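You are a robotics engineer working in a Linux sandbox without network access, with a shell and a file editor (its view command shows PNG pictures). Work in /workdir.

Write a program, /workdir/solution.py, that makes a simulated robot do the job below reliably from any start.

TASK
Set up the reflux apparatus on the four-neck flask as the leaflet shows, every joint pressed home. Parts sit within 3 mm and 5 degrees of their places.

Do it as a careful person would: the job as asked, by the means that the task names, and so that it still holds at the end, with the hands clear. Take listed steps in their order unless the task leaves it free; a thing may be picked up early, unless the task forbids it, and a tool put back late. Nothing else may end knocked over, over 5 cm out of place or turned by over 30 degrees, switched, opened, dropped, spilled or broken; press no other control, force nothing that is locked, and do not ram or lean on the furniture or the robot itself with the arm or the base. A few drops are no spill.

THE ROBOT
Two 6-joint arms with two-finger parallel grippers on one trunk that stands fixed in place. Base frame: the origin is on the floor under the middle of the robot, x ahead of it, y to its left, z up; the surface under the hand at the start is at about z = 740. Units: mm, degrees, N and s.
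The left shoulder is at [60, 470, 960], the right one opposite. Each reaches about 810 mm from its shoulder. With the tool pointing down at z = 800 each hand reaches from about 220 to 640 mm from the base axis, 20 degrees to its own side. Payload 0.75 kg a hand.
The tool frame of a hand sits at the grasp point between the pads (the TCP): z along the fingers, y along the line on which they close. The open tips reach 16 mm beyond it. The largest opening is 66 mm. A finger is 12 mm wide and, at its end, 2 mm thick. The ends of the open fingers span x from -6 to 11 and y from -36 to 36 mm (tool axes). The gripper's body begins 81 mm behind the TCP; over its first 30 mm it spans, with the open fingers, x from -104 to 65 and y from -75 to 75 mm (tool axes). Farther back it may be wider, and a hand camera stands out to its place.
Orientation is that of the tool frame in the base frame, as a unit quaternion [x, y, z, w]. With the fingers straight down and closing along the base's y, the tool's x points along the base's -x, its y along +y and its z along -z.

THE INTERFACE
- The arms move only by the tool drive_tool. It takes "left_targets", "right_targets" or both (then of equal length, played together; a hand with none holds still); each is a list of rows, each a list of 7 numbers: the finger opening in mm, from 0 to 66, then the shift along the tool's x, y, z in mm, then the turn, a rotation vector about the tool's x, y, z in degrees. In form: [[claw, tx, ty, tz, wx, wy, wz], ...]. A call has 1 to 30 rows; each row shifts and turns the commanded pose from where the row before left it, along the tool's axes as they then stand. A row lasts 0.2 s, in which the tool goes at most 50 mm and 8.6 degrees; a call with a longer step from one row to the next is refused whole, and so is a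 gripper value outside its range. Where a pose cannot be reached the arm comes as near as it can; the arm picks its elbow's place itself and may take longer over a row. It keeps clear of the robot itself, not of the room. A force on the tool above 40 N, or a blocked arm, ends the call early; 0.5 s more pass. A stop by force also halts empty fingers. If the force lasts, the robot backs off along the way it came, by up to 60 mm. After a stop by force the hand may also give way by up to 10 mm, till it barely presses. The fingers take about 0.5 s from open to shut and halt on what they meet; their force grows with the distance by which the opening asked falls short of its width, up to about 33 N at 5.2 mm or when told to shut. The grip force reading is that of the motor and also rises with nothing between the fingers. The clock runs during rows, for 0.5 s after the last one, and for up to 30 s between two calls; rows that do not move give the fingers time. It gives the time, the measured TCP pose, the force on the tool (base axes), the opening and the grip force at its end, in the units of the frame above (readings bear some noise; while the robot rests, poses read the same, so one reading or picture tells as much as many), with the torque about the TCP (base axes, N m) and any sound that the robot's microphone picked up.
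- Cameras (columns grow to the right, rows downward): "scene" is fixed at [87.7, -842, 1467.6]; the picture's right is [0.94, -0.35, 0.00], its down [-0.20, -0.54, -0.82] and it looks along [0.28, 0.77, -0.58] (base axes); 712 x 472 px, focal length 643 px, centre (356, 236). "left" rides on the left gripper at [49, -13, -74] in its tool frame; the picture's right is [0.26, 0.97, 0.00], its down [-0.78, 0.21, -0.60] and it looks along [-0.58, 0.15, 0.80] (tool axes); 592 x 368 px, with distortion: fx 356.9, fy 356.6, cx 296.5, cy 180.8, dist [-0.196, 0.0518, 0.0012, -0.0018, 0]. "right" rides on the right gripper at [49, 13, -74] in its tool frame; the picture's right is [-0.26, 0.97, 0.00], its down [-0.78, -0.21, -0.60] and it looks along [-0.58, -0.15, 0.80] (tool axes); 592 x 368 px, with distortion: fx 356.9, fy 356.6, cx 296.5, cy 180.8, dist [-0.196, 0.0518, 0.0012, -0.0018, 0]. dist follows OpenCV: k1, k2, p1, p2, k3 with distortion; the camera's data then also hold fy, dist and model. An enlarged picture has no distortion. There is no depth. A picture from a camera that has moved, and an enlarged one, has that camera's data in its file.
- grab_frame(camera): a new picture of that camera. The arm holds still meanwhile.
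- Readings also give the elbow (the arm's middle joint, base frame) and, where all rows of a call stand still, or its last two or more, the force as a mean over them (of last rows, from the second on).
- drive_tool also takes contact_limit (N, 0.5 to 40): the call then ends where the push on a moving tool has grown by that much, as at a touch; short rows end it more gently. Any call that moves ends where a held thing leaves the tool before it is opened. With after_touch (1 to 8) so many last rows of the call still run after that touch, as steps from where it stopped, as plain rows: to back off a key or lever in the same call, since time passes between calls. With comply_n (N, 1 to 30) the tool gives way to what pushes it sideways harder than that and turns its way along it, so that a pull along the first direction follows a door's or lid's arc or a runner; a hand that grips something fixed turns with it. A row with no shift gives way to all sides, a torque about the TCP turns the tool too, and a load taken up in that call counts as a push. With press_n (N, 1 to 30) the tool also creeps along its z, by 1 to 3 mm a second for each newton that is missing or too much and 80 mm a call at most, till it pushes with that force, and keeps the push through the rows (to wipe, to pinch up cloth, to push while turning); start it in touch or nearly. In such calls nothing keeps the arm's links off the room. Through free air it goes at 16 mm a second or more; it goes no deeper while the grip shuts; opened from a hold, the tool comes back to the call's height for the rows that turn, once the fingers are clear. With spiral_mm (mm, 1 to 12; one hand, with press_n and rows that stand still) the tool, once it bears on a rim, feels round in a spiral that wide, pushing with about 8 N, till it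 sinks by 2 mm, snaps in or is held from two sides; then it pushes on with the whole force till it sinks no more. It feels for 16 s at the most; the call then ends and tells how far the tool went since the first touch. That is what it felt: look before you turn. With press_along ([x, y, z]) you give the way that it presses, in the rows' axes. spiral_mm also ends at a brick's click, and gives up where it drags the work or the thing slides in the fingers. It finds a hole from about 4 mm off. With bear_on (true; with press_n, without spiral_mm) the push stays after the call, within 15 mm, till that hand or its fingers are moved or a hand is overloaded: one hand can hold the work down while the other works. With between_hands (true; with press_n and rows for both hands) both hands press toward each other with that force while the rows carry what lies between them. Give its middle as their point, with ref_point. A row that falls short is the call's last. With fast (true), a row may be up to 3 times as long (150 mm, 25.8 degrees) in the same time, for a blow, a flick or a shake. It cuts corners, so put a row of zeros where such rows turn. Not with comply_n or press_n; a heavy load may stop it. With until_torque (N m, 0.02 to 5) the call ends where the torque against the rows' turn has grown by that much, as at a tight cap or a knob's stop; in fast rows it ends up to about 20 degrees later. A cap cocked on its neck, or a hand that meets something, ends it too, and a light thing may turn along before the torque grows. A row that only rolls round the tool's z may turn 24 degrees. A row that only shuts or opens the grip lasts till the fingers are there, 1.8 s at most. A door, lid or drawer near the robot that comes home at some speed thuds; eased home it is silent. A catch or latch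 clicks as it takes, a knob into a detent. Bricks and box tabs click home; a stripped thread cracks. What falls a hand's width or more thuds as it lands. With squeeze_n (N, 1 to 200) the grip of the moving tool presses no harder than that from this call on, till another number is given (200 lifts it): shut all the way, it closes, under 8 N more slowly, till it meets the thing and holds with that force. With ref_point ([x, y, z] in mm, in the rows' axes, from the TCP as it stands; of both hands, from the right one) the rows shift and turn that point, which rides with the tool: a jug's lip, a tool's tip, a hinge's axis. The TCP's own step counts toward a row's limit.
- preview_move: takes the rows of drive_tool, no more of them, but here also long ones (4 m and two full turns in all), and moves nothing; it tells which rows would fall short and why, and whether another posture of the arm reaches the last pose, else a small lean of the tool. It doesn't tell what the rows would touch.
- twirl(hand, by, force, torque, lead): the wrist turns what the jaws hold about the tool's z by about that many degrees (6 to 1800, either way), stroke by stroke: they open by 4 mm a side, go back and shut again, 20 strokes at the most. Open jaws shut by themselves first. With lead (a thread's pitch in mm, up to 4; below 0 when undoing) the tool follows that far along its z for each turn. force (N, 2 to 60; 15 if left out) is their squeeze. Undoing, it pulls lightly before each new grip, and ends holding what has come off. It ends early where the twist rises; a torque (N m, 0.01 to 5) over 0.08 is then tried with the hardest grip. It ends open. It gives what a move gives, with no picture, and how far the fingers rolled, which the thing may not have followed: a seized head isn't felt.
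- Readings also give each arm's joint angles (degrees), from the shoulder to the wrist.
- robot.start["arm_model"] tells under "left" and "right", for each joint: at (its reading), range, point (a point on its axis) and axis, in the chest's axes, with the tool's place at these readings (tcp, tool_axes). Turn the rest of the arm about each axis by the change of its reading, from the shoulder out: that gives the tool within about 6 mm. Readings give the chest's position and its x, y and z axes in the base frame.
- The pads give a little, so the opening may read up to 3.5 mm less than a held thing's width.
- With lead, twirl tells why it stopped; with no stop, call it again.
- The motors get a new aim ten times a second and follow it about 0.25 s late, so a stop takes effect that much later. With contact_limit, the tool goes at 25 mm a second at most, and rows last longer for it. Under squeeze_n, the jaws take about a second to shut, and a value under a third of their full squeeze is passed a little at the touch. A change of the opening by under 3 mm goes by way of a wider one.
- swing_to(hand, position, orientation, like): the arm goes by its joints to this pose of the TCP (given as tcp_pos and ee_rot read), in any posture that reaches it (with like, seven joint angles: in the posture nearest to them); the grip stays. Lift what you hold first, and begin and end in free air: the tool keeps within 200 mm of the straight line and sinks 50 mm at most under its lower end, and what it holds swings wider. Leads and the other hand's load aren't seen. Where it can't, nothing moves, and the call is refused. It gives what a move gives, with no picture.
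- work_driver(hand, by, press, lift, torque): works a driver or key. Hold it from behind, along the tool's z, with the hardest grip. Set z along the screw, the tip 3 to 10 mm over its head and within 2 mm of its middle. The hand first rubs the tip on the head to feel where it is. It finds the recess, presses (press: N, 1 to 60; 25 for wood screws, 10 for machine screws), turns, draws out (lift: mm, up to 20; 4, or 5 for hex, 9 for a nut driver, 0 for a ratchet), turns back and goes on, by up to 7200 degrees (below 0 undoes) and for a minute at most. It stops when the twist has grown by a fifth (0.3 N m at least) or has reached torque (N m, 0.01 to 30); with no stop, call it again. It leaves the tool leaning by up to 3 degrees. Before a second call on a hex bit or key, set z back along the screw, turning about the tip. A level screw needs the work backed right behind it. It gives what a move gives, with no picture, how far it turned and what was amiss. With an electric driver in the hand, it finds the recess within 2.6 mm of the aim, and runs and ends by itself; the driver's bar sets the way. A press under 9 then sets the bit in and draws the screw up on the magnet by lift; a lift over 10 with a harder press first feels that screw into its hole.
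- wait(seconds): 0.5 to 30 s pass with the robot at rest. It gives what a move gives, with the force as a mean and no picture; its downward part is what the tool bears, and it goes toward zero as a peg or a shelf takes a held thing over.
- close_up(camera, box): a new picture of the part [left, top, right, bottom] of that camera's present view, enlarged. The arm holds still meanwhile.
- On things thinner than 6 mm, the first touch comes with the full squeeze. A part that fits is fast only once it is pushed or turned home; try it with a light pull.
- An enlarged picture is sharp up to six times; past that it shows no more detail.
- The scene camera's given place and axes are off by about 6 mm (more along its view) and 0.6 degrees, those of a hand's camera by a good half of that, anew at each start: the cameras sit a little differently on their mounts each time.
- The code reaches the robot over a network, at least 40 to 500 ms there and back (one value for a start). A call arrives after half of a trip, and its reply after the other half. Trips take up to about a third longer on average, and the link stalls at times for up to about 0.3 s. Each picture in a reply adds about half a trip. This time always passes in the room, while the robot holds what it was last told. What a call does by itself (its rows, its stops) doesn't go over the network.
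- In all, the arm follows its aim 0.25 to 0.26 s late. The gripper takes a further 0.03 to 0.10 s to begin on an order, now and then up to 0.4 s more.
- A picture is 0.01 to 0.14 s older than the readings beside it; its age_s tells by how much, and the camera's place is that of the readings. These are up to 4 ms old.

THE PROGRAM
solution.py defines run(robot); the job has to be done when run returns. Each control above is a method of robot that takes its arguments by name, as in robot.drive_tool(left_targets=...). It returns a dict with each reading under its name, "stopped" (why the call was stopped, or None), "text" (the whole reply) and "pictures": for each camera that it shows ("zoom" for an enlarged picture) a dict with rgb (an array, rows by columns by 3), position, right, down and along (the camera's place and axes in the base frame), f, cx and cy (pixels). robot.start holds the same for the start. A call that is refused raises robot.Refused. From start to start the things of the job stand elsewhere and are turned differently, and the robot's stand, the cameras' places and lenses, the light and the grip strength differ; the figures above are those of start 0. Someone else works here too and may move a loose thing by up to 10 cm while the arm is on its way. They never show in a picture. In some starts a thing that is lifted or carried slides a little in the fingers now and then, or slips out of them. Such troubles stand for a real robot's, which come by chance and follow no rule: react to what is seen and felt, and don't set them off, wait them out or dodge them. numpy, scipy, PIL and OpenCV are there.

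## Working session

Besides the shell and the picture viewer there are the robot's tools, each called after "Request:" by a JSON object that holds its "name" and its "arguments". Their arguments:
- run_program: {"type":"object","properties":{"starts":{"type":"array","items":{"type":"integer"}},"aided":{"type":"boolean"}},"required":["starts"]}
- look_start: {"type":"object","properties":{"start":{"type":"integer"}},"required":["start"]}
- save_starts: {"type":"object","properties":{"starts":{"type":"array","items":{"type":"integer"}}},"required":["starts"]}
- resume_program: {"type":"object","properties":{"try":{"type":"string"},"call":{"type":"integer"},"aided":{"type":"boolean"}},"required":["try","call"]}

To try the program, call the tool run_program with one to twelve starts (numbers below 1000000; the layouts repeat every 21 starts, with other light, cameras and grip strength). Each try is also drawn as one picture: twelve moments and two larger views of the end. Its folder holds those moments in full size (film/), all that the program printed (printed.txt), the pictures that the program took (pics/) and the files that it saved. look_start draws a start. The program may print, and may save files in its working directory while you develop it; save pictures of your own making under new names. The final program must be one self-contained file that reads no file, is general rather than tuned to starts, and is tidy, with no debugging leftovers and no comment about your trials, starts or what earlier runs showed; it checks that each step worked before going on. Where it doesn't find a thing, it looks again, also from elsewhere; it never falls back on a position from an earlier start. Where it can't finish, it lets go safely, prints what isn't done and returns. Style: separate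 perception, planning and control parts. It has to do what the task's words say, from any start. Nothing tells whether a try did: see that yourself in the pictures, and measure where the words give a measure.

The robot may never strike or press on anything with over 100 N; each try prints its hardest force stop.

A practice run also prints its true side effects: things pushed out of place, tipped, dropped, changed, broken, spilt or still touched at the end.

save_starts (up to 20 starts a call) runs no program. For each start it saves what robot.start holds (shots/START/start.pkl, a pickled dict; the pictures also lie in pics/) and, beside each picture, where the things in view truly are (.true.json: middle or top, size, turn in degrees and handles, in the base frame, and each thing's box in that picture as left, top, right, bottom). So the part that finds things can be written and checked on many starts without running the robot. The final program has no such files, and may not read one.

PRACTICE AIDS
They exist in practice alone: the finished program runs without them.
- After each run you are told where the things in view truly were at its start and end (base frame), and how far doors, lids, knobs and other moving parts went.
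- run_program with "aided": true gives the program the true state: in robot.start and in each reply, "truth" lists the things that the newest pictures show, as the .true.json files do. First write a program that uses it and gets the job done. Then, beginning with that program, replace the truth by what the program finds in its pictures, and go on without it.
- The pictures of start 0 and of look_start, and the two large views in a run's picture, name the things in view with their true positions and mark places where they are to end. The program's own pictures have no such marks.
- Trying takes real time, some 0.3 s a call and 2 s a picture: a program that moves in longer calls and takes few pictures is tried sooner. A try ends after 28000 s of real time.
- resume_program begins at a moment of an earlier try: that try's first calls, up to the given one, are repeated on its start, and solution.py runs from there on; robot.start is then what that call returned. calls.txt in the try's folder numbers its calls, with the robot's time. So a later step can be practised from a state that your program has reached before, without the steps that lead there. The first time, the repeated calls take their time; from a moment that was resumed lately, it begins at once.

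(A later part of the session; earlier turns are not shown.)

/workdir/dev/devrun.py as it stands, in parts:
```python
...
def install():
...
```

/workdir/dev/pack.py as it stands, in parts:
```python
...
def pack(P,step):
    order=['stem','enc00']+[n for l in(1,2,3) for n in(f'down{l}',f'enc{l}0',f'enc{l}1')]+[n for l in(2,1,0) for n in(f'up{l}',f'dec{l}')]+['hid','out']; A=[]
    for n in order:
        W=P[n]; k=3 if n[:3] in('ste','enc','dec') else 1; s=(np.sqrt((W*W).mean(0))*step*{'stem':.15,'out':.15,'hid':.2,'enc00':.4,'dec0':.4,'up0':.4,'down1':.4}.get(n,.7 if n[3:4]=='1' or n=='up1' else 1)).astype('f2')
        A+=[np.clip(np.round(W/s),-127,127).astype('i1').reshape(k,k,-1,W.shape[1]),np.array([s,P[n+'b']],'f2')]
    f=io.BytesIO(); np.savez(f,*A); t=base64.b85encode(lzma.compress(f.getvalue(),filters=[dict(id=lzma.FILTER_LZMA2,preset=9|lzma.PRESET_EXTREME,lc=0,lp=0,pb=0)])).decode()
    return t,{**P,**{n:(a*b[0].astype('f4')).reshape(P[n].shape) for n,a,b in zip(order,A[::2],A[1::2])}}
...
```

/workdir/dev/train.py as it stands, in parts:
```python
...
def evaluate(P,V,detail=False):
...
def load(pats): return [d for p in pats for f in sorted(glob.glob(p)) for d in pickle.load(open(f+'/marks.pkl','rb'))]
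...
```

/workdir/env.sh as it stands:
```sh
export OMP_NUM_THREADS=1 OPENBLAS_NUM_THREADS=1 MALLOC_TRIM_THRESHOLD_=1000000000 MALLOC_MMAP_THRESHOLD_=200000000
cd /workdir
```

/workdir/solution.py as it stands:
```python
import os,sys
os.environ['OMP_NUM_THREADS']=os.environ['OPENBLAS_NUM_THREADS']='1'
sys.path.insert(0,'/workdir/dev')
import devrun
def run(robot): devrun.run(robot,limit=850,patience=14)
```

```bash
cd /workdir; . ./env.sh; tail -5 tmp/d.log; ps aux | grep train.py | head; free -m; ls nets; cat dev/train.py
```

```text
18000 10383 0.448 held 0.92 seated 0.88 inverted 0.85 recall 0.902 median 1.44 p90 3.47 false/pic 4.08
21001 11549 0.432 held 0.92 seated 0.90 inverted 0.85 recall 0.901 median 1.42 p90 3.64 false/pic 3.65
24000 13057 0.423 held 0.92 seated 0.88 inverted 0.82 recall 0.906 median 1.38 p90 3.50 false/pic 3.90
27000 13801 0.398 held 0.92 seated 0.90 inverted 0.86 recall 0.912 median 1.40 p90 3.50 false/pic 3.68
30000 15190 0.389 held 0.92 seated 0.92 inverted 0.84 recall 0.912 median 1.32 p90 3.34 false/pic 3.33
agent    14882  0.0  0.0   4324  2672 ?        S    05:33   0:00 grep train.py
               total        used        free      shared  buff/cache   available
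Mem:            3987        1218        2127          15         891        2768
Swap:              0           0           0
a.pkl
a16.pkl
b.pkl
c.pkl
d.pkl
d0.pkl
t0.004.pkl
t0.012.pkl
import sys; sys.path.insert(0,'/workdir/dev')
import numpy as np,cv2,pickle,glob,time,json,os,net
from labels import LABELS
cv2.setNumThreads(1); NL=len(LABELS); S=192; G=S//4
FLIP=np.array([LABELS.index(l.replace('left','@').replace('right','left').replace('@','right')) if l.startswith('leaflet') else i for i,l in enumerate(LABELS)])
SIGMA=np.array([2. if l in('clutter','tray') else 1.4 if l.startswith('leaflet') or l in('stand liquid','thermometer stem') else 1. for l in LABELS])
PICK=np.array([.15 if l in('clutter','tray') else .25 if l.startswith('leaflet') else .3 if l.startswith(('rack','holder')) or 'corner' in l else .5 if l.startswith('stand') and l[6:] not in('side','mouth') else .75 if l.startswith(('funnel','condenser')) else 1 for l in LABELS])
def sample(d,rng):
    im=cv2.imdecode(d['jpg'],1); M=d['marks']; w=M[:,4]*d.get('pick',1)*PICK[M[:,0].astype(int)]*(M[:,3]>.33)*np.minimum(M[:,3],1.1)**2; H,W=im.shape[:2]
    if w.sum()>0 and rng.random()<.88:
        m=M[rng.choice(len(M),p=w/w.sum())]; z=min(np.clip(np.exp(rng.normal(0,.25)),.55,1.7)/m[3],np.exp(abs(rng.normal(0,.15)))); c=m[1:3]+rng.uniform(-70,70,2)/z
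    else: z=np.exp(-abs(rng.normal(0,.5))); c=rng.uniform([40,40],[W-40,H-40])
    a=rng.uniform(-np.pi,np.pi) if rng.random()<.5 else rng.normal(0,.15); f=rng.random()<.5; R=np.array([[np.cos(a),-np.sin(a)],[np.sin(a),np.cos(a)]])@(np.diag([-1 if f else 1,1])+rng.normal(0,.03,(2,2)))*z
    if z<.75: im=cv2.GaussianBlur(im,(0,0),.42*np.sqrt(1/z**2-1))
    t=S/2-R@c; im=cv2.warpAffine(im,np.c_[R,t+R@[.5,.5]-.5],(S,S),flags=cv2.INTER_CUBIC,borderValue=(100,100,100))[...,::-1].astype('f4')
    U=M[:,1:3]@R.T+t; vis=M[:,4]>0
    if SPRITES and rng.random()<.33:
        for _ in range(rng.integers(1,4)):
            sp=SPRITES[rng.integers(len(SPRITES))]; px=cv2.imdecode(sp['png'],-1).astype('f4'); m=sp['marks']; k=np.clip(np.exp(rng.normal(0,.27)),.52,1.7)/1.7; a=rng.uniform(0,7); Q=k*np.array([[np.cos(a),-np.sin(a)],[np.sin(a),np.cos(a)]])
            o=rng.uniform(15,S-15,2)-Q@m[rng.integers(len(m)),1:3]; px=cv2.GaussianBlur(px,(0,0),rng.uniform(.35,.75)/k); px=cv2.warpAffine(px,np.c_[Q,o+Q@[.5,.5]-.5],(S,S)); al=px[...,3]/255
            if rng.random()<.6: im*=1-np.float32(rng.uniform(.1,.5))*cv2.blur(cv2.blur(np.roll(al,rng.integers(-8,9,2),(0,1)),(9,9)),(7,7))[...,None]
            im=im*(1-al[...,None])+px[...,:3]; u=np.clip(U,0,S-1).astype(int); vis&=al[u[:,1],u[:,0]]<.5
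            U=np.r_[U,m[:,1:3]@Q.T+o]; vis=np.r_[vis,np.ones(len(m),bool)]; M=np.r_[M,np.c_[m[:,:3],m[:,3]*k/z,np.ones(len(m))]]
    if rng.random()<.25:
        for _ in range(rng.integers(1,3)):
            p=rng.uniform(20,S-20,2); a=rng.uniform(0,7); e=np.array([np.cos(a),np.sin(a)]); n=e[::-1]*[1,-1]; b=rng.uniform(3,14); mask=np.zeros((S,S),'u1'); sp=rng.uniform(20,80)
            cv2.fillPoly(mask,[np.array([p+b*n,p-b*n,p+300*e-sp*n,p+300*e+sp*n]).astype(int)],255,cv2.LINE_AA); al=cv2.GaussianBlur(mask,(0,0),.6).astype('f4')[...,None]/255
            im=im*(1-al)+al*np.float32(rng.uniform(20,75)); u=np.clip(U,0,S-1).astype(int); vis&=mask[u[:,1],u[:,0]]==0
    s=rng.uniform(.75,1.25); C=(s*np.eye(3)+(1-s)/3+rng.normal(0,.025,(3,3)))*np.exp(rng.normal(0,.05,(3,1))+rng.normal(0,.2)); im=cv2.transform(im,C.astype('f4'))+np.float32(rng.normal(0,7))
    if rng.random()<.3: im=cv2.GaussianBlur(im,(0,0),rng.uniform(.4,1.))
    elif rng.random()<.3: im=cv2.addWeighted(im,1.6,cv2.GaussianBlur(im,(0,0),1.2),-.6,0)
    o=rng.integers(0,64,2); im+=NOISE[o[0]:o[0]+S,o[1]:o[1]+S]*np.float32(rng.uniform(0,2.2)**2)
    Y=np.zeros((G,G,NL),'f4'); Wt=np.ones((G,G,NL),'f4'); x=np.arange(G,dtype='f4')+.5
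    for m,u,v in sorted(zip(M,U/4,vis),key=lambda t:t[2]):
        if (u<-4).any() or (u>G+4).any(): continue
        l=FLIP[int(m[0])] if f else int(m[0]); g=np.outer(np.exp(-.5*((x-u[1])/SIGMA[l])**2),np.exp(-.5*((x-u[0])/SIGMA[l])**2))
        if v and .42<m[3]*z<2.1 and (u>0).all() and (u<G).all(): Y[...,l]=np.maximum(Y[...,l],g); Wt[...,l][g>.02]=1
        else: Wt[...,l][g>.003]=0
    if 'mask' in d: Wt[...,d['mask']]=0
    return net.prep(np.clip(im,0,255)),Y,Wt
SPRITES=pickle.load(open('/workdir/tmp/sprites.pkl','rb'))
NOISE=np.random.default_rng(0).normal(size=(S+64,S+64,3)).astype('f4')
def peaks(z,thr=-1.5):
    m=cv2.dilate(z,np.ones((3,3),'u1')); i,j,l=np.nonzero((z==m)&(z>thr)); p=np.pad(1/(1+np.exp(-np.maximum(z,-30))),((2,2),(2,2),(0,0))); o=np.arange(-2,3); w=p[i[:,None,None]+2+o[:,None],j[:,None,None]+2+o,l[:,None,None]]**2
    return np.c_[l,(j+.5+(w.sum(1)*o).sum(1)/w.sum((1,2)))*4,(i+.5+(w.sum(2)*o).sum(1)/w.sum((1,2)))*4,p[i+2,j+2,l]]
def run(P,rgb):
    H,W=rgb.shape[:2]; return net.forward(P,net.prep(np.pad(rgb,((0,-H%32),(0,-W%32),(0,0)),constant_values=100))[None])[0][0]
def evaluate(P,V,detail=False):
    E=[];fp=[]
    for d in V:
        M=d['marks'].copy(); lv=min(1,1.05/np.median(M[:,3])) if len(M) else 1; M[:,1:4]*=lv; K=peaks(run(P,cv2.resize(cv2.imdecode(d['jpg'],1),None,fx=lv,fy=lv,interpolation=cv2.INTER_AREA)[...,::-1]))
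        for m,pk in zip(M,d.get('pick',np.zeros(len(M)))):
            if m[4]>0 and .6<m[3]<1.5: k=K[K[:,0]==m[0]]; E.append((m[0],np.linalg.norm(k[:,1:3]-m[1:3],axis=1).min() if len(k) else 99,pk))
        for k in K[K[:,3]>.3]:
            if 'mask' in d and d['mask'][int(k[0])]: continue
            m=M[M[:,0]==k[0]]
            if not len(m) or np.linalg.norm(m[:,1:3]-k[1:3],axis=1).min()>8: fp.append(int(k[0]))
    E=np.array(E); part=np.array([not l.startswith(('leaf','clut','tray')) for l in LABELS])[E[:,0].astype(int)]; e=E[part,1]
    if detail:
        for i,l in enumerate(LABELS): x=E[E[:,0]==i,1]; print('%s %d %.2f %.1f fp%d'%(l,len(x),(x<6).mean(),np.median(x[x<6]),fp.count(i)),end=' | ')
    return 'held %.2f seated %.2f inverted %.2f '%tuple((E[np.isclose(E[:,2],k),1]<6).mean() for k in(4,1.2,1.5))+'recall %.3f median %.2f p90 %.2f false/pic %.2f'%((e<6).mean(),np.median(e[e<6]),np.percentile(e[e<6],90),len(fp)/len(V))
def load(pats): return [d for p in pats for f in sorted(glob.glob(p)) for d in pickle.load(open(f+'/marks.pkl','rb'))]
if __name__=='__main__':
    cfg=json.loads(sys.argv[1]); rng=np.random.default_rng(int(time.time())); D=load(cfg['train']); V=load(cfg['val'])[::cfg.get('skip',3)]
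    w=np.array([d.get('w',1)*(.3+np.sqrt((d['marks'][:,4]*d.get('pick',1)*PICK[d['marks'][:,0].astype(int)]*(d['marks'][:,3]>.45)).sum())) for d in D]); task=np.array(['mask' in d for d in D])
    if task.any(): s=cfg.get('task',.5); w=np.where(task,s*w/w[task].sum(),(1-s)*w/w[~task].sum())
    w=np.cumsum(w/w.sum())
    import mmap
    def shared(v): a=np.frombuffer(mmap.mmap(-1,v.nbytes),v.dtype).reshape(v.shape); a[...]=v; return a
    P=pickle.load(open(cfg['init'],'rb')) if 'init' in cfg else net.init(NL,rng); P={k:shared(v) for k,v in P.items()}; count=shared(np.zeros(1,int)); N=cfg['steps']; L=[]; t0=time.time(); print(len(D),len(V),flush=True)
    child=cfg.get('workers',2)>1 and os.fork()==0; rng=np.random.default_rng(os.getpid()); O=net.Opt(P); A={k:v.copy() for k,v in P.items()}; nxt=cfg.get('every',1000)
    while True:
        count+=1; it=int(count[0])
        if it<=N:
            X,Y,Wt=map(np.array,zip(*[sample(D[min(np.searchsorted(w,rng.random()),len(D)-1)],rng) for _ in range(8)]))
            z,back=net.forward({k:v.copy() for k,v in P.items()},X); low=np.minimum(z+14,0); np.clip(z,-30,16,out=z); np.exp(z,out=z); p=z/(1+z); p-=Y; g=Y*2; g+=1; Wt*=g; np.multiply(p,Wt,out=g); low*=np.float32(1e-6); g+=low
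            if O.t%10==0: L.append(float((g*p).sum()/(Y*Y*Wt).sum()))
            O.step(P,back(g),cfg['lr']*min(it/200,1,.02+(N-it)/(N*cfg.get('decay',.7))),cfg.get('wd',.02))
        if not child:
            if O.t%3==0:
                for k in P: A[k]+=np.float32(max(.02,3/O.t))*(P[k]-A[k])
            if it>=nxt or it>N: print(it,round(time.time()-t0),'%.3f'%np.mean(L or [0]),evaluate(A,V),flush=True); L=[]; pickle.dump(A,open(cfg['out']+'~','wb')); os.rename(cfg['out']+'~',cfg['out']); nxt+=cfg.get('every',1000)
        if it>N: break
```

```bash
cd /workdir; . ./env.sh; pkill -f dev/train.py; sleep 1; cp nets/d.pkl nets/d30.pkl; ls -d runs/029* runs/030* runs/032* runs/035* runs/036* | tr '\n' ' '; for r in 018 019 020 026 027 028 029 030 032 035 036; do echo $r $(du -cm runs/${r}_*/marks.pkl 2>/dev/null | tail -1); done; cat dev/pack.py; cat dev/build.py
```

```text
runs/029_start2035 runs/029_start2038 runs/029_start2039 runs/029_start2046 runs/029_start2048 runs/029_start2049 runs/029_start2050 runs/029_start2052 runs/029_start2053 runs/029_start2055 runs/030_start2059 runs/030_start2060 runs/030_start2062 runs/030_start2065 runs/030_start2068 runs/030_start2070 runs/030_start2072 runs/030_start2073 runs/030_start2074 runs/030_start2076 runs/032_start2066 runs/032_start2067 runs/032_start2069 runs/032_start2071 runs/032_start2075 runs/032_start2077 runs/032_start2079 runs/032_start2081 runs/032_start2086 runs/032_start2097 runs/035_start2081 runs/035_start2101 runs/035_start2102 runs/035_start2104 runs/035_start2107 runs/035_start2110 runs/035_start2114 runs/035_start2115 runs/035_start2116 runs/035_start2118 runs/036_start2100 runs/036_start2103 runs/036_start2105 runs/036_start2106 runs/036_start2108 runs/036_start2109 runs/036_start2111 runs/036_start2119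 runs/036_start2122 runs/036_start2123 018 18 total
019 70 total
020 71 total
026 23 total
027 94 total
028 102 total
029 90 total
030 105 total
032 91 total
035 108 total
036 94 total
"""nets/x.pkl -> src/95_network.py"""
import sys,pickle,io,lzma,base64,numpy as np
def pack(P,step):
    order=['stem','enc00']+[n for l in(1,2,3) for n in(f'down{l}',f'enc{l}0',f'enc{l}1')]+[n for l in(2,1,0) for n in(f'up{l}',f'dec{l}')]+['hid','out']; A=[]
    for n in order:
        W=P[n]; k=3 if n[:3] in('ste','enc','dec') else 1; s=(np.sqrt((W*W).mean(0))*step*{'stem':.15,'out':.15,'hid':.2,'enc00':.4,'dec0':.4,'up0':.4,'down1':.4}.get(n,.7 if n[3:4]=='1' or n=='up1' else 1)).astype('f2')
        A+=[np.clip(np.round(W/s),-127,127).astype('i1').reshape(k,k,-1,W.shape[1]),np.array([s,P[n+'b']],'f2')]
    f=io.BytesIO(); np.savez(f,*A); t=base64.b85encode(lzma.compress(f.getvalue(),filters=[dict(id=lzma.FILTER_LZMA2,preset=9|lzma.PRESET_EXTREME,lc=0,lp=0,pb=0)])).decode()
    return t,{**P,**{n:(a*b[0].astype('f4')).reshape(P[n].shape) for n,a,b in zip(order,A[::2],A[1::2])}}
if __name__=='__main__':
    t,_=pack(pickle.load(open(sys.argv[1],'rb')),float(sys.argv[2])); print(len(t))
    open('/workdir/src/95_network.py','w').write('# '+'-'*74+"\n# The weights of MarkFinder's network, layer by layer\n# "+'-'*74+'\nNETWORK = """\n'+'\n'.join(t[i:i+120] for i in range(0,len(t),120))+'\n"""\n')
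"""build.py final -> single file;  build.py dev LIMIT PATIENCE -> stub"""
import glob,sys
if sys.argv[1]=='final':
    s='\n\n'.join(open(f).read() for f in sorted(glob.glob('/workdir/src/*.py'))); open('/workdir/solution.py','w').write(s); print(len(s),s.count('\n'))
else:
    open('/workdir/solution.py','w').write("import os,sys\nos.environ['OMP_NUM_THREADS']=os.environ['OPENBLAS_NUM_THREADS']='1'\nsys.path.insert(0,'/workdir/dev')\nimport devrun\ndef run(robot): devrun.run(robot,limit=%s,patience=%s)\n"%tuple(sys.argv[2:4]))
```

```bash
cd /workdir; . ./env.sh; cp src/95_network.py tmp/95_network_c.py; python3 dev/pack.py nets/d30.pkl 0.25; python3 dev/build.py final; cat tmp/ev.py; ( nice python3 dev/train.py '{"train":["runs/01[89]_start10*","runs/020_start10*","runs/026_*","runs/027_*","runs/028_*","runs/029_*","runs/030_*","runs/032_*","runs/035_start2081","runs/035_start210?","runs/035_start211[0468]","runs/036_start210[689]","runs/036_start211?","runs/036_start2122"],"val":["runs/036_start210[035]","runs/036_start2123","runs/035_start2115"],"skip":4,"task":0.65,"steps":30000,"every":3000,"lr":0.0035,"wd":0.04,"decay":0.9,"init":"nets/d30.pkl","out":"nets/e.pkl"}' > tmp/e.log 2>&1 & ); sleep 45; cat tmp/e.log; free -m
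```

```text
399760
543586 6043
import sys; sys.path.insert(0,'/workdir/dev')
from train import *
V=load(['runs/036_start210[035]','runs/036_start2123','runs/035_start2115'])[::2]
for n in sys.argv[1:]: print(n,len(V),evaluate(pickle.load(open(n,'rb')),V),flush=True)
8820 131
               total        used        free      shared  buff/cache   available
Mem:            3987        1688        1170          15        1378        2298
Swap:              0           0           0
```

```bash
cd /workdir; . ./env.sh; cat src/00_head.py src/32_marks.py; cat dev/devrun.py
```

```text
"""Sets up the reflux apparatus on the four-neck flask as the leaflet shows."""
import base64
import copy
import io
import itertools
import lzma
import re
from dataclasses import astuple, dataclass, replace
from functools import cache, cached_property

import cv2
import numpy as np
from scipy.linalg import block_diag
from scipy.spatial.transform import Rotation
# --------------------------------------------------------------------------
# Perception: marks
# --------------------------------------------------------------------------
class MarkFinder:
    """A small convolutional network that gives each label's likelihood in each cell of 4 x 4 pixels."""

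    LEVELS = (1.0, 0.62, 0.38, 0.24)    # reductions at which a picture is searched
    COARSEST, FINEST = 0.55, 1.6        # pixels for each mm, between which marks are found

    def __init__(self):
        packed = np.load(io.BytesIO(lzma.decompress(base64.b85decode(''.join(NETWORK.split())))))
        arrays = [packed[name] for name in packed.files]
        self.layers = [(weights * scales.astype('f4'), bias.astype('f4'))
                       for weights, (scales, bias) in zip(arrays[::2], arrays[1::2])]

    def _likelihoods(self, rgb):
        layers = iter(self.layers)

        def convolve(x):
            weights, bias = next(layers)
            size = len(weights)
            padded = np.pad(x, [(size // 2, size // 2)] * 2 + [(0, 0)])
            return bias + sum(padded[i:i + x.shape[0], j:j + x.shape[1]] @ weights[i, j]
                              for i in range(size) for j in range(size))

        def layer(x):
            return convolve(np.maximum(x, 0))

        def fold(x, k):
            rows, columns = x.shape[0] // k, x.shape[1] // k
            return x.reshape(rows, k, columns, -1).swapaxes(1, 2).reshape(rows, columns, -1)

        def unfold(x):
            return x.reshape(*x.shape[:2], 2, -1).swapaxes(1, 2).reshape(2 * x.shape[0], 2 * x.shape[1], -1)

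        rgb = np.pad(rgb, [(0, -rgb.shape[0] % 32), (0, -rgb.shape[1] % 32), (0, 0)], constant_values=100)
        x = convolve(fold(0.35 * (np.sqrt(rgb.astype('f4')) - 10), 4))
        x, finer = x + layer(x), []
        for _ in range(3):
            finer.append(x)
            x = layer(fold(x, 2))
            x = x + layer(x)
            x = x + layer(x)
        while finer:
            x = finer.pop() + unfold(layer(x))
            x = x + layer(x)
        return 1 / (1 + np.exp(-np.clip(layer(layer(x)), -20, 20)))

    def find(self, picture):
        found, near = [], np.arange(-2, 3)
        for level in self.LEVELS:
            chance = self._likelihoods(cv2.resize(picture.rgb, None, fx=level, fy=level, interpolation=cv2.INTER_AREA))
            row, column, label = np.nonzero((chance > 0.2) & (chance == cv2.dilate(chance, np.ones((3, 3), 'u1'))))
            around = np.pad(chance, [(2, 2), (2, 2), (0, 0)])[
                row[:, None, None] + 2 + near[:, None], column[:, None, None] + 2 + near, label[:, None, None]] ** 2
            cells = np.c_[column, row] + np.c_[around.sum(1) @ near, around.sum(2) @ near] / around.sum((1, 2))[:, None]
            rays = picture.rays((cells + 0.5) * 4 / level)
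            found.append(np.c_[label, rays, chance[row, column, label], np.full(len(label), level)])
        found = np.concatenate(found)
        return Marks(found[:, 0].astype(int), found[:, 1:3], found[:, 3], found[:, 4], picture.focal[0])


@dataclass
class Marks:
    """The marks that were found in one picture."""
    labels: np.ndarray
    rays: np.ndarray
    scores: np.ndarray
    levels: np.ndarray
    focal: float

    def of(self, shape):
        """Those marks that may belong to a thing."""
        own = np.isin(self.labels, shape.mark_labels)
        return Marks(self.labels[own], self.rays[own], self.scores[own], self.levels[own], self.focal)

    def misses(self, shape, relative):
        """The pixels between each mark of a thing and each found mark that may be it, and the pixels for each mm."""
        seen = carry(relative, shape.mark_points)[..., None, :]
        scale = self.focal / np.maximum(seen[..., 2], 30)
        reduced = scale * self.levels
        serves = (reduced < MarkFinder.FINEST) & ((reduced > MarkFinder.COARSEST) | (self.levels == 1))
        serves &= (shape.mark_labels[:, None] == self.labels) & (seen[..., 2] > 30)
        return np.where(serves, norm(seen[..., :2] * scale[..., None] - self.rays * self.focal), np.inf), scale

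    def merits(self, shape, relative, slack):
        """How well each found mark fits each mark of a thing, whose place is slack mm in doubt."""
        apart, scale = self.misses(shape, relative)
        apart /= np.hypot(3 / self.levels, np.reshape(slack, (-1, 1)) * scale)
        merits = (apart < 3) * self.scores / (1 + apart ** 2)
        return merits * (merits >= merits.max(-2, keepdims=True))

    def lines(self, shape, relative, slack):
        """Two lines, as for edges, through each mark that fits the thing."""
        merits = self.merits(shape, relative, slack)
        mark, found = np.nonzero(merits > np.maximum(merits.max(1, keepdims=True, initial=0) - 1e-9, 0))
        weights = merits[mark, found] * (self.focal * self.levels[found] / 1.5) ** 2
        return np.concatenate([np.c_[shape.mark_points[mark], np.tile(normal, (len(mark), 1)),
                                     self.rays[found] @ normal, weights] for normal in np.eye(2)])

    def sights(self, label, eye):
        """Directions, in base axes, in which an eye found a label, and their scores."""
        chosen = np.nonzero(self.labels == label)[0]
        chosen = chosen[np.argsort(-self.scores[chosen])]
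        close = norm(self.rays[chosen, None] - self.rays[chosen]) * self.focal * self.levels[chosen, None] < 6
        chosen = chosen[~np.tril(close, -1).any(1)]
        return unit(np.c_[self.rays[chosen], np.ones(len(chosen))] @ eye[:3, :3].T), self.scores[chosen]


@dataclass
class View:
    """A picture with its marks, and both arms' postures and openings when it was taken."""
    picture: Picture
    marks: Marks
    postures: dict
    openings: dict
"""dev harness: runs src/ with tracing into log.txt and labelled views into views.pkl"""
import load,functools,traceback
from load import *
NAMES={'red septum':'septum','thermometer adapter':'adapter','dropping funnel':'funnel','bulb condenser':'condenser','yellow thermometer':'thermometer','green stopper':'stopper','drying tube':'drying tube'}
S=dict(depth=0,t=0,calls=0,pics=0,job=None,truth={},views=[],cpu=time.process_time())
def log(*a): print('%4d %4.0f %3.0f'%(S['calls'],S['t'],time.process_time()-S['cpu']),' '*S['depth']+' '.join(str(x) for x in a),file=S['log'],flush=True)
def desc(r):
    if isinstance(r,Reach):
        z=r.hold[:3,2]; a=angle_between(z,-UP)*(1 if r.hold[2,0]<0 else -1); return '<%s h%.0f a%.0f o%.0f m%.1f %s %s q%s>'%(r.hand[0],(r.hold[2,3]+7*z[2]),a,r.opening,r.merit,r.host[:4],r.frame[:3,3].round().astype(int).tolist(),r.posture.round().astype(int).tolist())
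    if isinstance(r,(str,bool,np.bool_)): return str(r)
    if isinstance(r,(float,int,np.floating)): return '%.1f'%r
    if isinstance(r,(list,tuple)) and r and isinstance(r[0],str): return ','.join(r)
    if isinstance(r,(list,tuple)) and r and isinstance(r[0],View): return 'v'+','.join(str(v.i) for v in r[-6:])
    return ''
def trace(cls,name,after=None,quiet=False):
    f=getattr(cls,name)
    @functools.wraps(f)
    def g(self,*a,**k):
        if not quiet: log(name,*filter(None,map(desc,a)))
        S['depth']+=1
        try:
            r=f(self,*a,**k)
            if after: after(self,r,*a,**k)
            return r
        except Setback as e:
            if not getattr(e,'seen',0): log('!!',e); e.seen=1
            raise
        except ValueError as e:
            if not getattr(e,'seen',0): log('!! BUG',traceback.format_exc()); e.seen=1
            raise
        finally: S['depth']-=1
    setattr(cls,name,g)
def centre(name,F):
    off={'funnel':3.5,'condenser':10.5}.get(name,0); L=210 if name=='thermometer' else PARTS[name].length
    return carry(F,(0,off,L/2))
def errors(names=None):
    j=S['job']; E={n:centre(n,j.frame(n))-t['centre'] for n,t in S['truth'].items() if n in j.world.anchors}
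    g=np.median(list(E.values()),0) if E else 0
    return ' '.join('%s%s'%(n[:4],(e-g).round().astype(int).tolist()) for n,e in E.items() if not names or n in names)+' gauge %s'%np.round(g)
class Tap:
    def __init__(s,robot): s.robot=robot; s.start=robot.start; s.Refused=robot.Refused; s.note(robot.start)
    def note(s,r):
        S['t']=r.get('time',S['t'])
        for t in r.get('truth') or []:
            if t['name'] in NAMES: S['truth'][NAMES[t['name']]]=t
    def __getattr__(s,name):
        def call(**kw):
            S['calls']+=1
            if S['calls']>S['limit'] or os.path.exists('/workdir/STOP') or os.path.exists('STOP'): raise TimeoutError
            r=getattr(s.robot,name)(**kw); s.note(r); S['last']=r
            pickle.dump(dict(n=S['calls'],name=name,kw=kw,r={k:v for k,v in r.items() if k not in('pictures','truth','text')},want=S.pop('want',None)),S['c']); S['c'].flush()
            extra=[l for l in r.get('text','').split('\n') if l.startswith('heard') or 'reach' in l or 'short' in l]
            if extra or r.get('stopped'): log('#',name,r.get('stopped'),extra)
            return r
        return call
def flush_views(watch):
    w=watch.world
    for v in S['views']:
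        pickle.dump(dict(i=v.i,cam=v.picture.camera,jpg=cv2.imencode('.jpg',v.picture.rgb[...,::-1],[cv2.IMWRITE_JPEG_QUALITY,96,cv2.IMWRITE_JPEG_SAMPLING_FACTOR,cv2.IMWRITE_JPEG_SAMPLING_FACTOR_444])[1],
            picture={k:x for k,x in v.picture.__dict__.items() if k not in('rgb','tones')},marks=v.marks.__dict__,postures=v.postures,openings=v.openings,call=v.call,truth=v.truth,
            world={k:copy.copy(getattr(w,k)) for k in('mean','anchors','holders','seated')},sd=np.sqrt(np.diag(w.covariance)),cov=w.covariance.copy(),clutter=(w.clutter.frames,w.clutter.sizes)),S['f'])
    S['f'].flush(); S['views']=[]
def install():
    def viewed(self,v,*a): v.i=S['pics']; v.call=S['calls']; v.truth=(S.get('last') or {}).get('truth'); S['pics']+=1; S['views'].append(v)
    trace(Watch,'_view',viewed,True)
    f=Arm._send
    def send(self,aims):
        if 'stand' in S['job'].world.anchors and S['job'].surveyed: flush_views(S['job'].watch)
        return f(self,aims)
    fo=Arm.follow
    def follow(self,path,free=True): S['want']=dict(hand=self.hand,q0=self.q.copy(),path=np.array(path),aim=self.aim.copy(),side=self.side.copy(),free=free); return fo(self,path,free)
    Arm.follow=follow
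    gr=Arm.grip
    def grip(self,o):
        j=S['job']; n=S.get('picking'); at=lambda:(inverse(j.frame(n))@j.tool(self.hand))[:3,3].round(1)
        a=o==0 and at(); gr(self,o)
        if o==0: log('close',S['hold'][:3,3].round(1),a,at())
    Arm.grip=grip
    ap=Handler._approach
    def approach(s,n,r): S['picking']=n; S['hold']=r.hold; return ap(s,n,r)
    Handler._approach=approach
    Arm._send=send; Job.surveyed=False
    def surveyed(self,r): self.surveyed=True; log(errors())
    trace(Mover,'survey',surveyed)
    trace(Watch,'take_stock',lambda s,r,v:log('lacks',[n for n in SHAPES if n not in s.world.anchors],errors()))
    trace(Mover,'find',lambda s,r,names,*a,**k:log(errors(names)))
    trace(Mover,'look_at',lambda s,r,*a,**k:log('look_at',[(v.i,v.picture.camera) for v in r]),True)
    trace(Handler,'_track',lambda s,r,name,views,*a:log('track',name,r,desc(views),*['%d/%d/%d %d:%.2f;'%(*astuple(e)[:4],e.fidelity) for v in views for e in [s.world.evidence(name,v)]],errors([name]) if S['truth'] else ''),True)
    for n in('pick','put','hand_over','press'): trace(Handler,n)
    trace(Handler,'_grasp',lambda s,r,name,reach:log('width %.1f of %.1f'%(s.arms[reach.hand].width,reach.width)),True)
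    trace(Handler,'_take_aim',lambda s,r,name,reach,l:log('aim sd %.2f'%np.sqrt(np.trace(l.doubt())),'change',gap(reach.frame@reach.hold,l.tool(0)).round(1)),True)
    trace(Planner,'in_the_way',lambda s,r,t:log('in_the_way',r),True)
    def stepped(s,r,h): S.setdefault('steps',[]).append('%.0f:%.1f/%.1f'%(h,r,s.offset()[1]))
    trace(Lowering,'_step',stepped,True)
    def lg(s,*a):
        if S.get('steps'): log('descend',*S.pop('steps'),'F',np.round(S['last'].get('left_ft_force',0)),np.round(S['last'].get('right_ft_force',0)))
    lt=Handler._let_go
    def let_go(s,*a): lg(s); return lt(s,*a)
    Handler._let_go=let_go
    pt=Handler.put
    def put(s,*a,**k):
        try: return pt(s,*a,**k)
        finally: lg(s)
    Handler.put=put
    trace(Job,'_look_over',lambda s,r:log('over',desc(r),*['%s %.1f/%.1f'%(n[:4],*s.planner.off_seat(n)) for n in SEATS if s.planner.in_socket(n)]),True)
    trace(Job,'advance',quiet=True)
def run(robot,hook=None,limit=1500,patience=None):
    if os.path.exists('/workdir/STOP'): os.remove('/workdir/STOP')
    S['limit']=limit; Job.PATIENCE=patience or Job.PATIENCE
    S['log']=open('log.txt','w'); S['c']=open('calls.pkl','wb'); S['f']=open('views.pkl','wb'); pickle.dump({k:v if k!='pictures' else {c:{a:(b if a!='rgb' else np.zeros(b.shape,'u1')) for a,b in p.items()} for c,p in v.items()} for k,v in robot.start.items()},S['f'])
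    install(); job=S['job']=Job(Tap(robot))
    try: hook(job) if hook else job.run()
    except TimeoutError: log('limit')
    except Exception: log(traceback.format_exc()); print(traceback.format_exc()[-600:])
    finally: flush_views(job.watch); log('end pics',S['pics'])
```

```bash
cd /workdir; . ./env.sh; cat > tmp/evq.py <<'E'
import sys; sys.path.insert(0,'/workdir/dev')
from train import *
from pack import pack
V=load(['runs/036_start210[035]','runs/036_start2123','runs/035_start2115'])[::4]
P=pickle.load(open(sys.argv[1],'rb'))
print('full',evaluate(P,V),flush=True)
for s in sys.argv[2:]:
    t,Q=pack(P,float(s)); print(s,len(t),evaluate(Q,V),flush=True)
E
python3 tmp/evq.py nets/d30.pkl 0.25 0.4 0.6; python3 dev/build.py dev 850 14; python3 -c "import sys; sys.path.insert(0,'/workdir/dev'); import devrun; devrun.install()"; python3 -c "print([(s,s%21) for s in range(2124,2150)])"
```

```text
full held 0.83 seated 0.91 inverted 0.86 recall 0.911 median 1.23 p90 3.20 false/pic 3.36
0.25 399760 held 0.80 seated 0.91 inverted 0.86 recall 0.911 median 1.24 p90 3.25 false/pic 3.87
0.4 352080 held 0.78 seated 0.91 inverted 0.71 recall 0.911 median 1.26 p90 3.27 false/pic 4.15
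0.6 305495 held 0.74 seated 0.91 inverted 0.86 recall 0.902 median 1.23 p90 3.34 false/pic 3.98
[(2124, 3), (2125, 4), (2126, 5), (2127, 6), (2128, 7), (2129, 8), (2130, 9), (2131, 10), (2132, 11), (2133, 12), (2134, 13), (2135, 14), (2136, 15), (2137, 16), (2138, 17), (2139, 18), (2140, 19), (2141, 20), (2142, 0), (2143, 1), (2144, 2), (2145, 3), (2146, 4), (2147, 5), (2148, 6), (2149, 7)]
```

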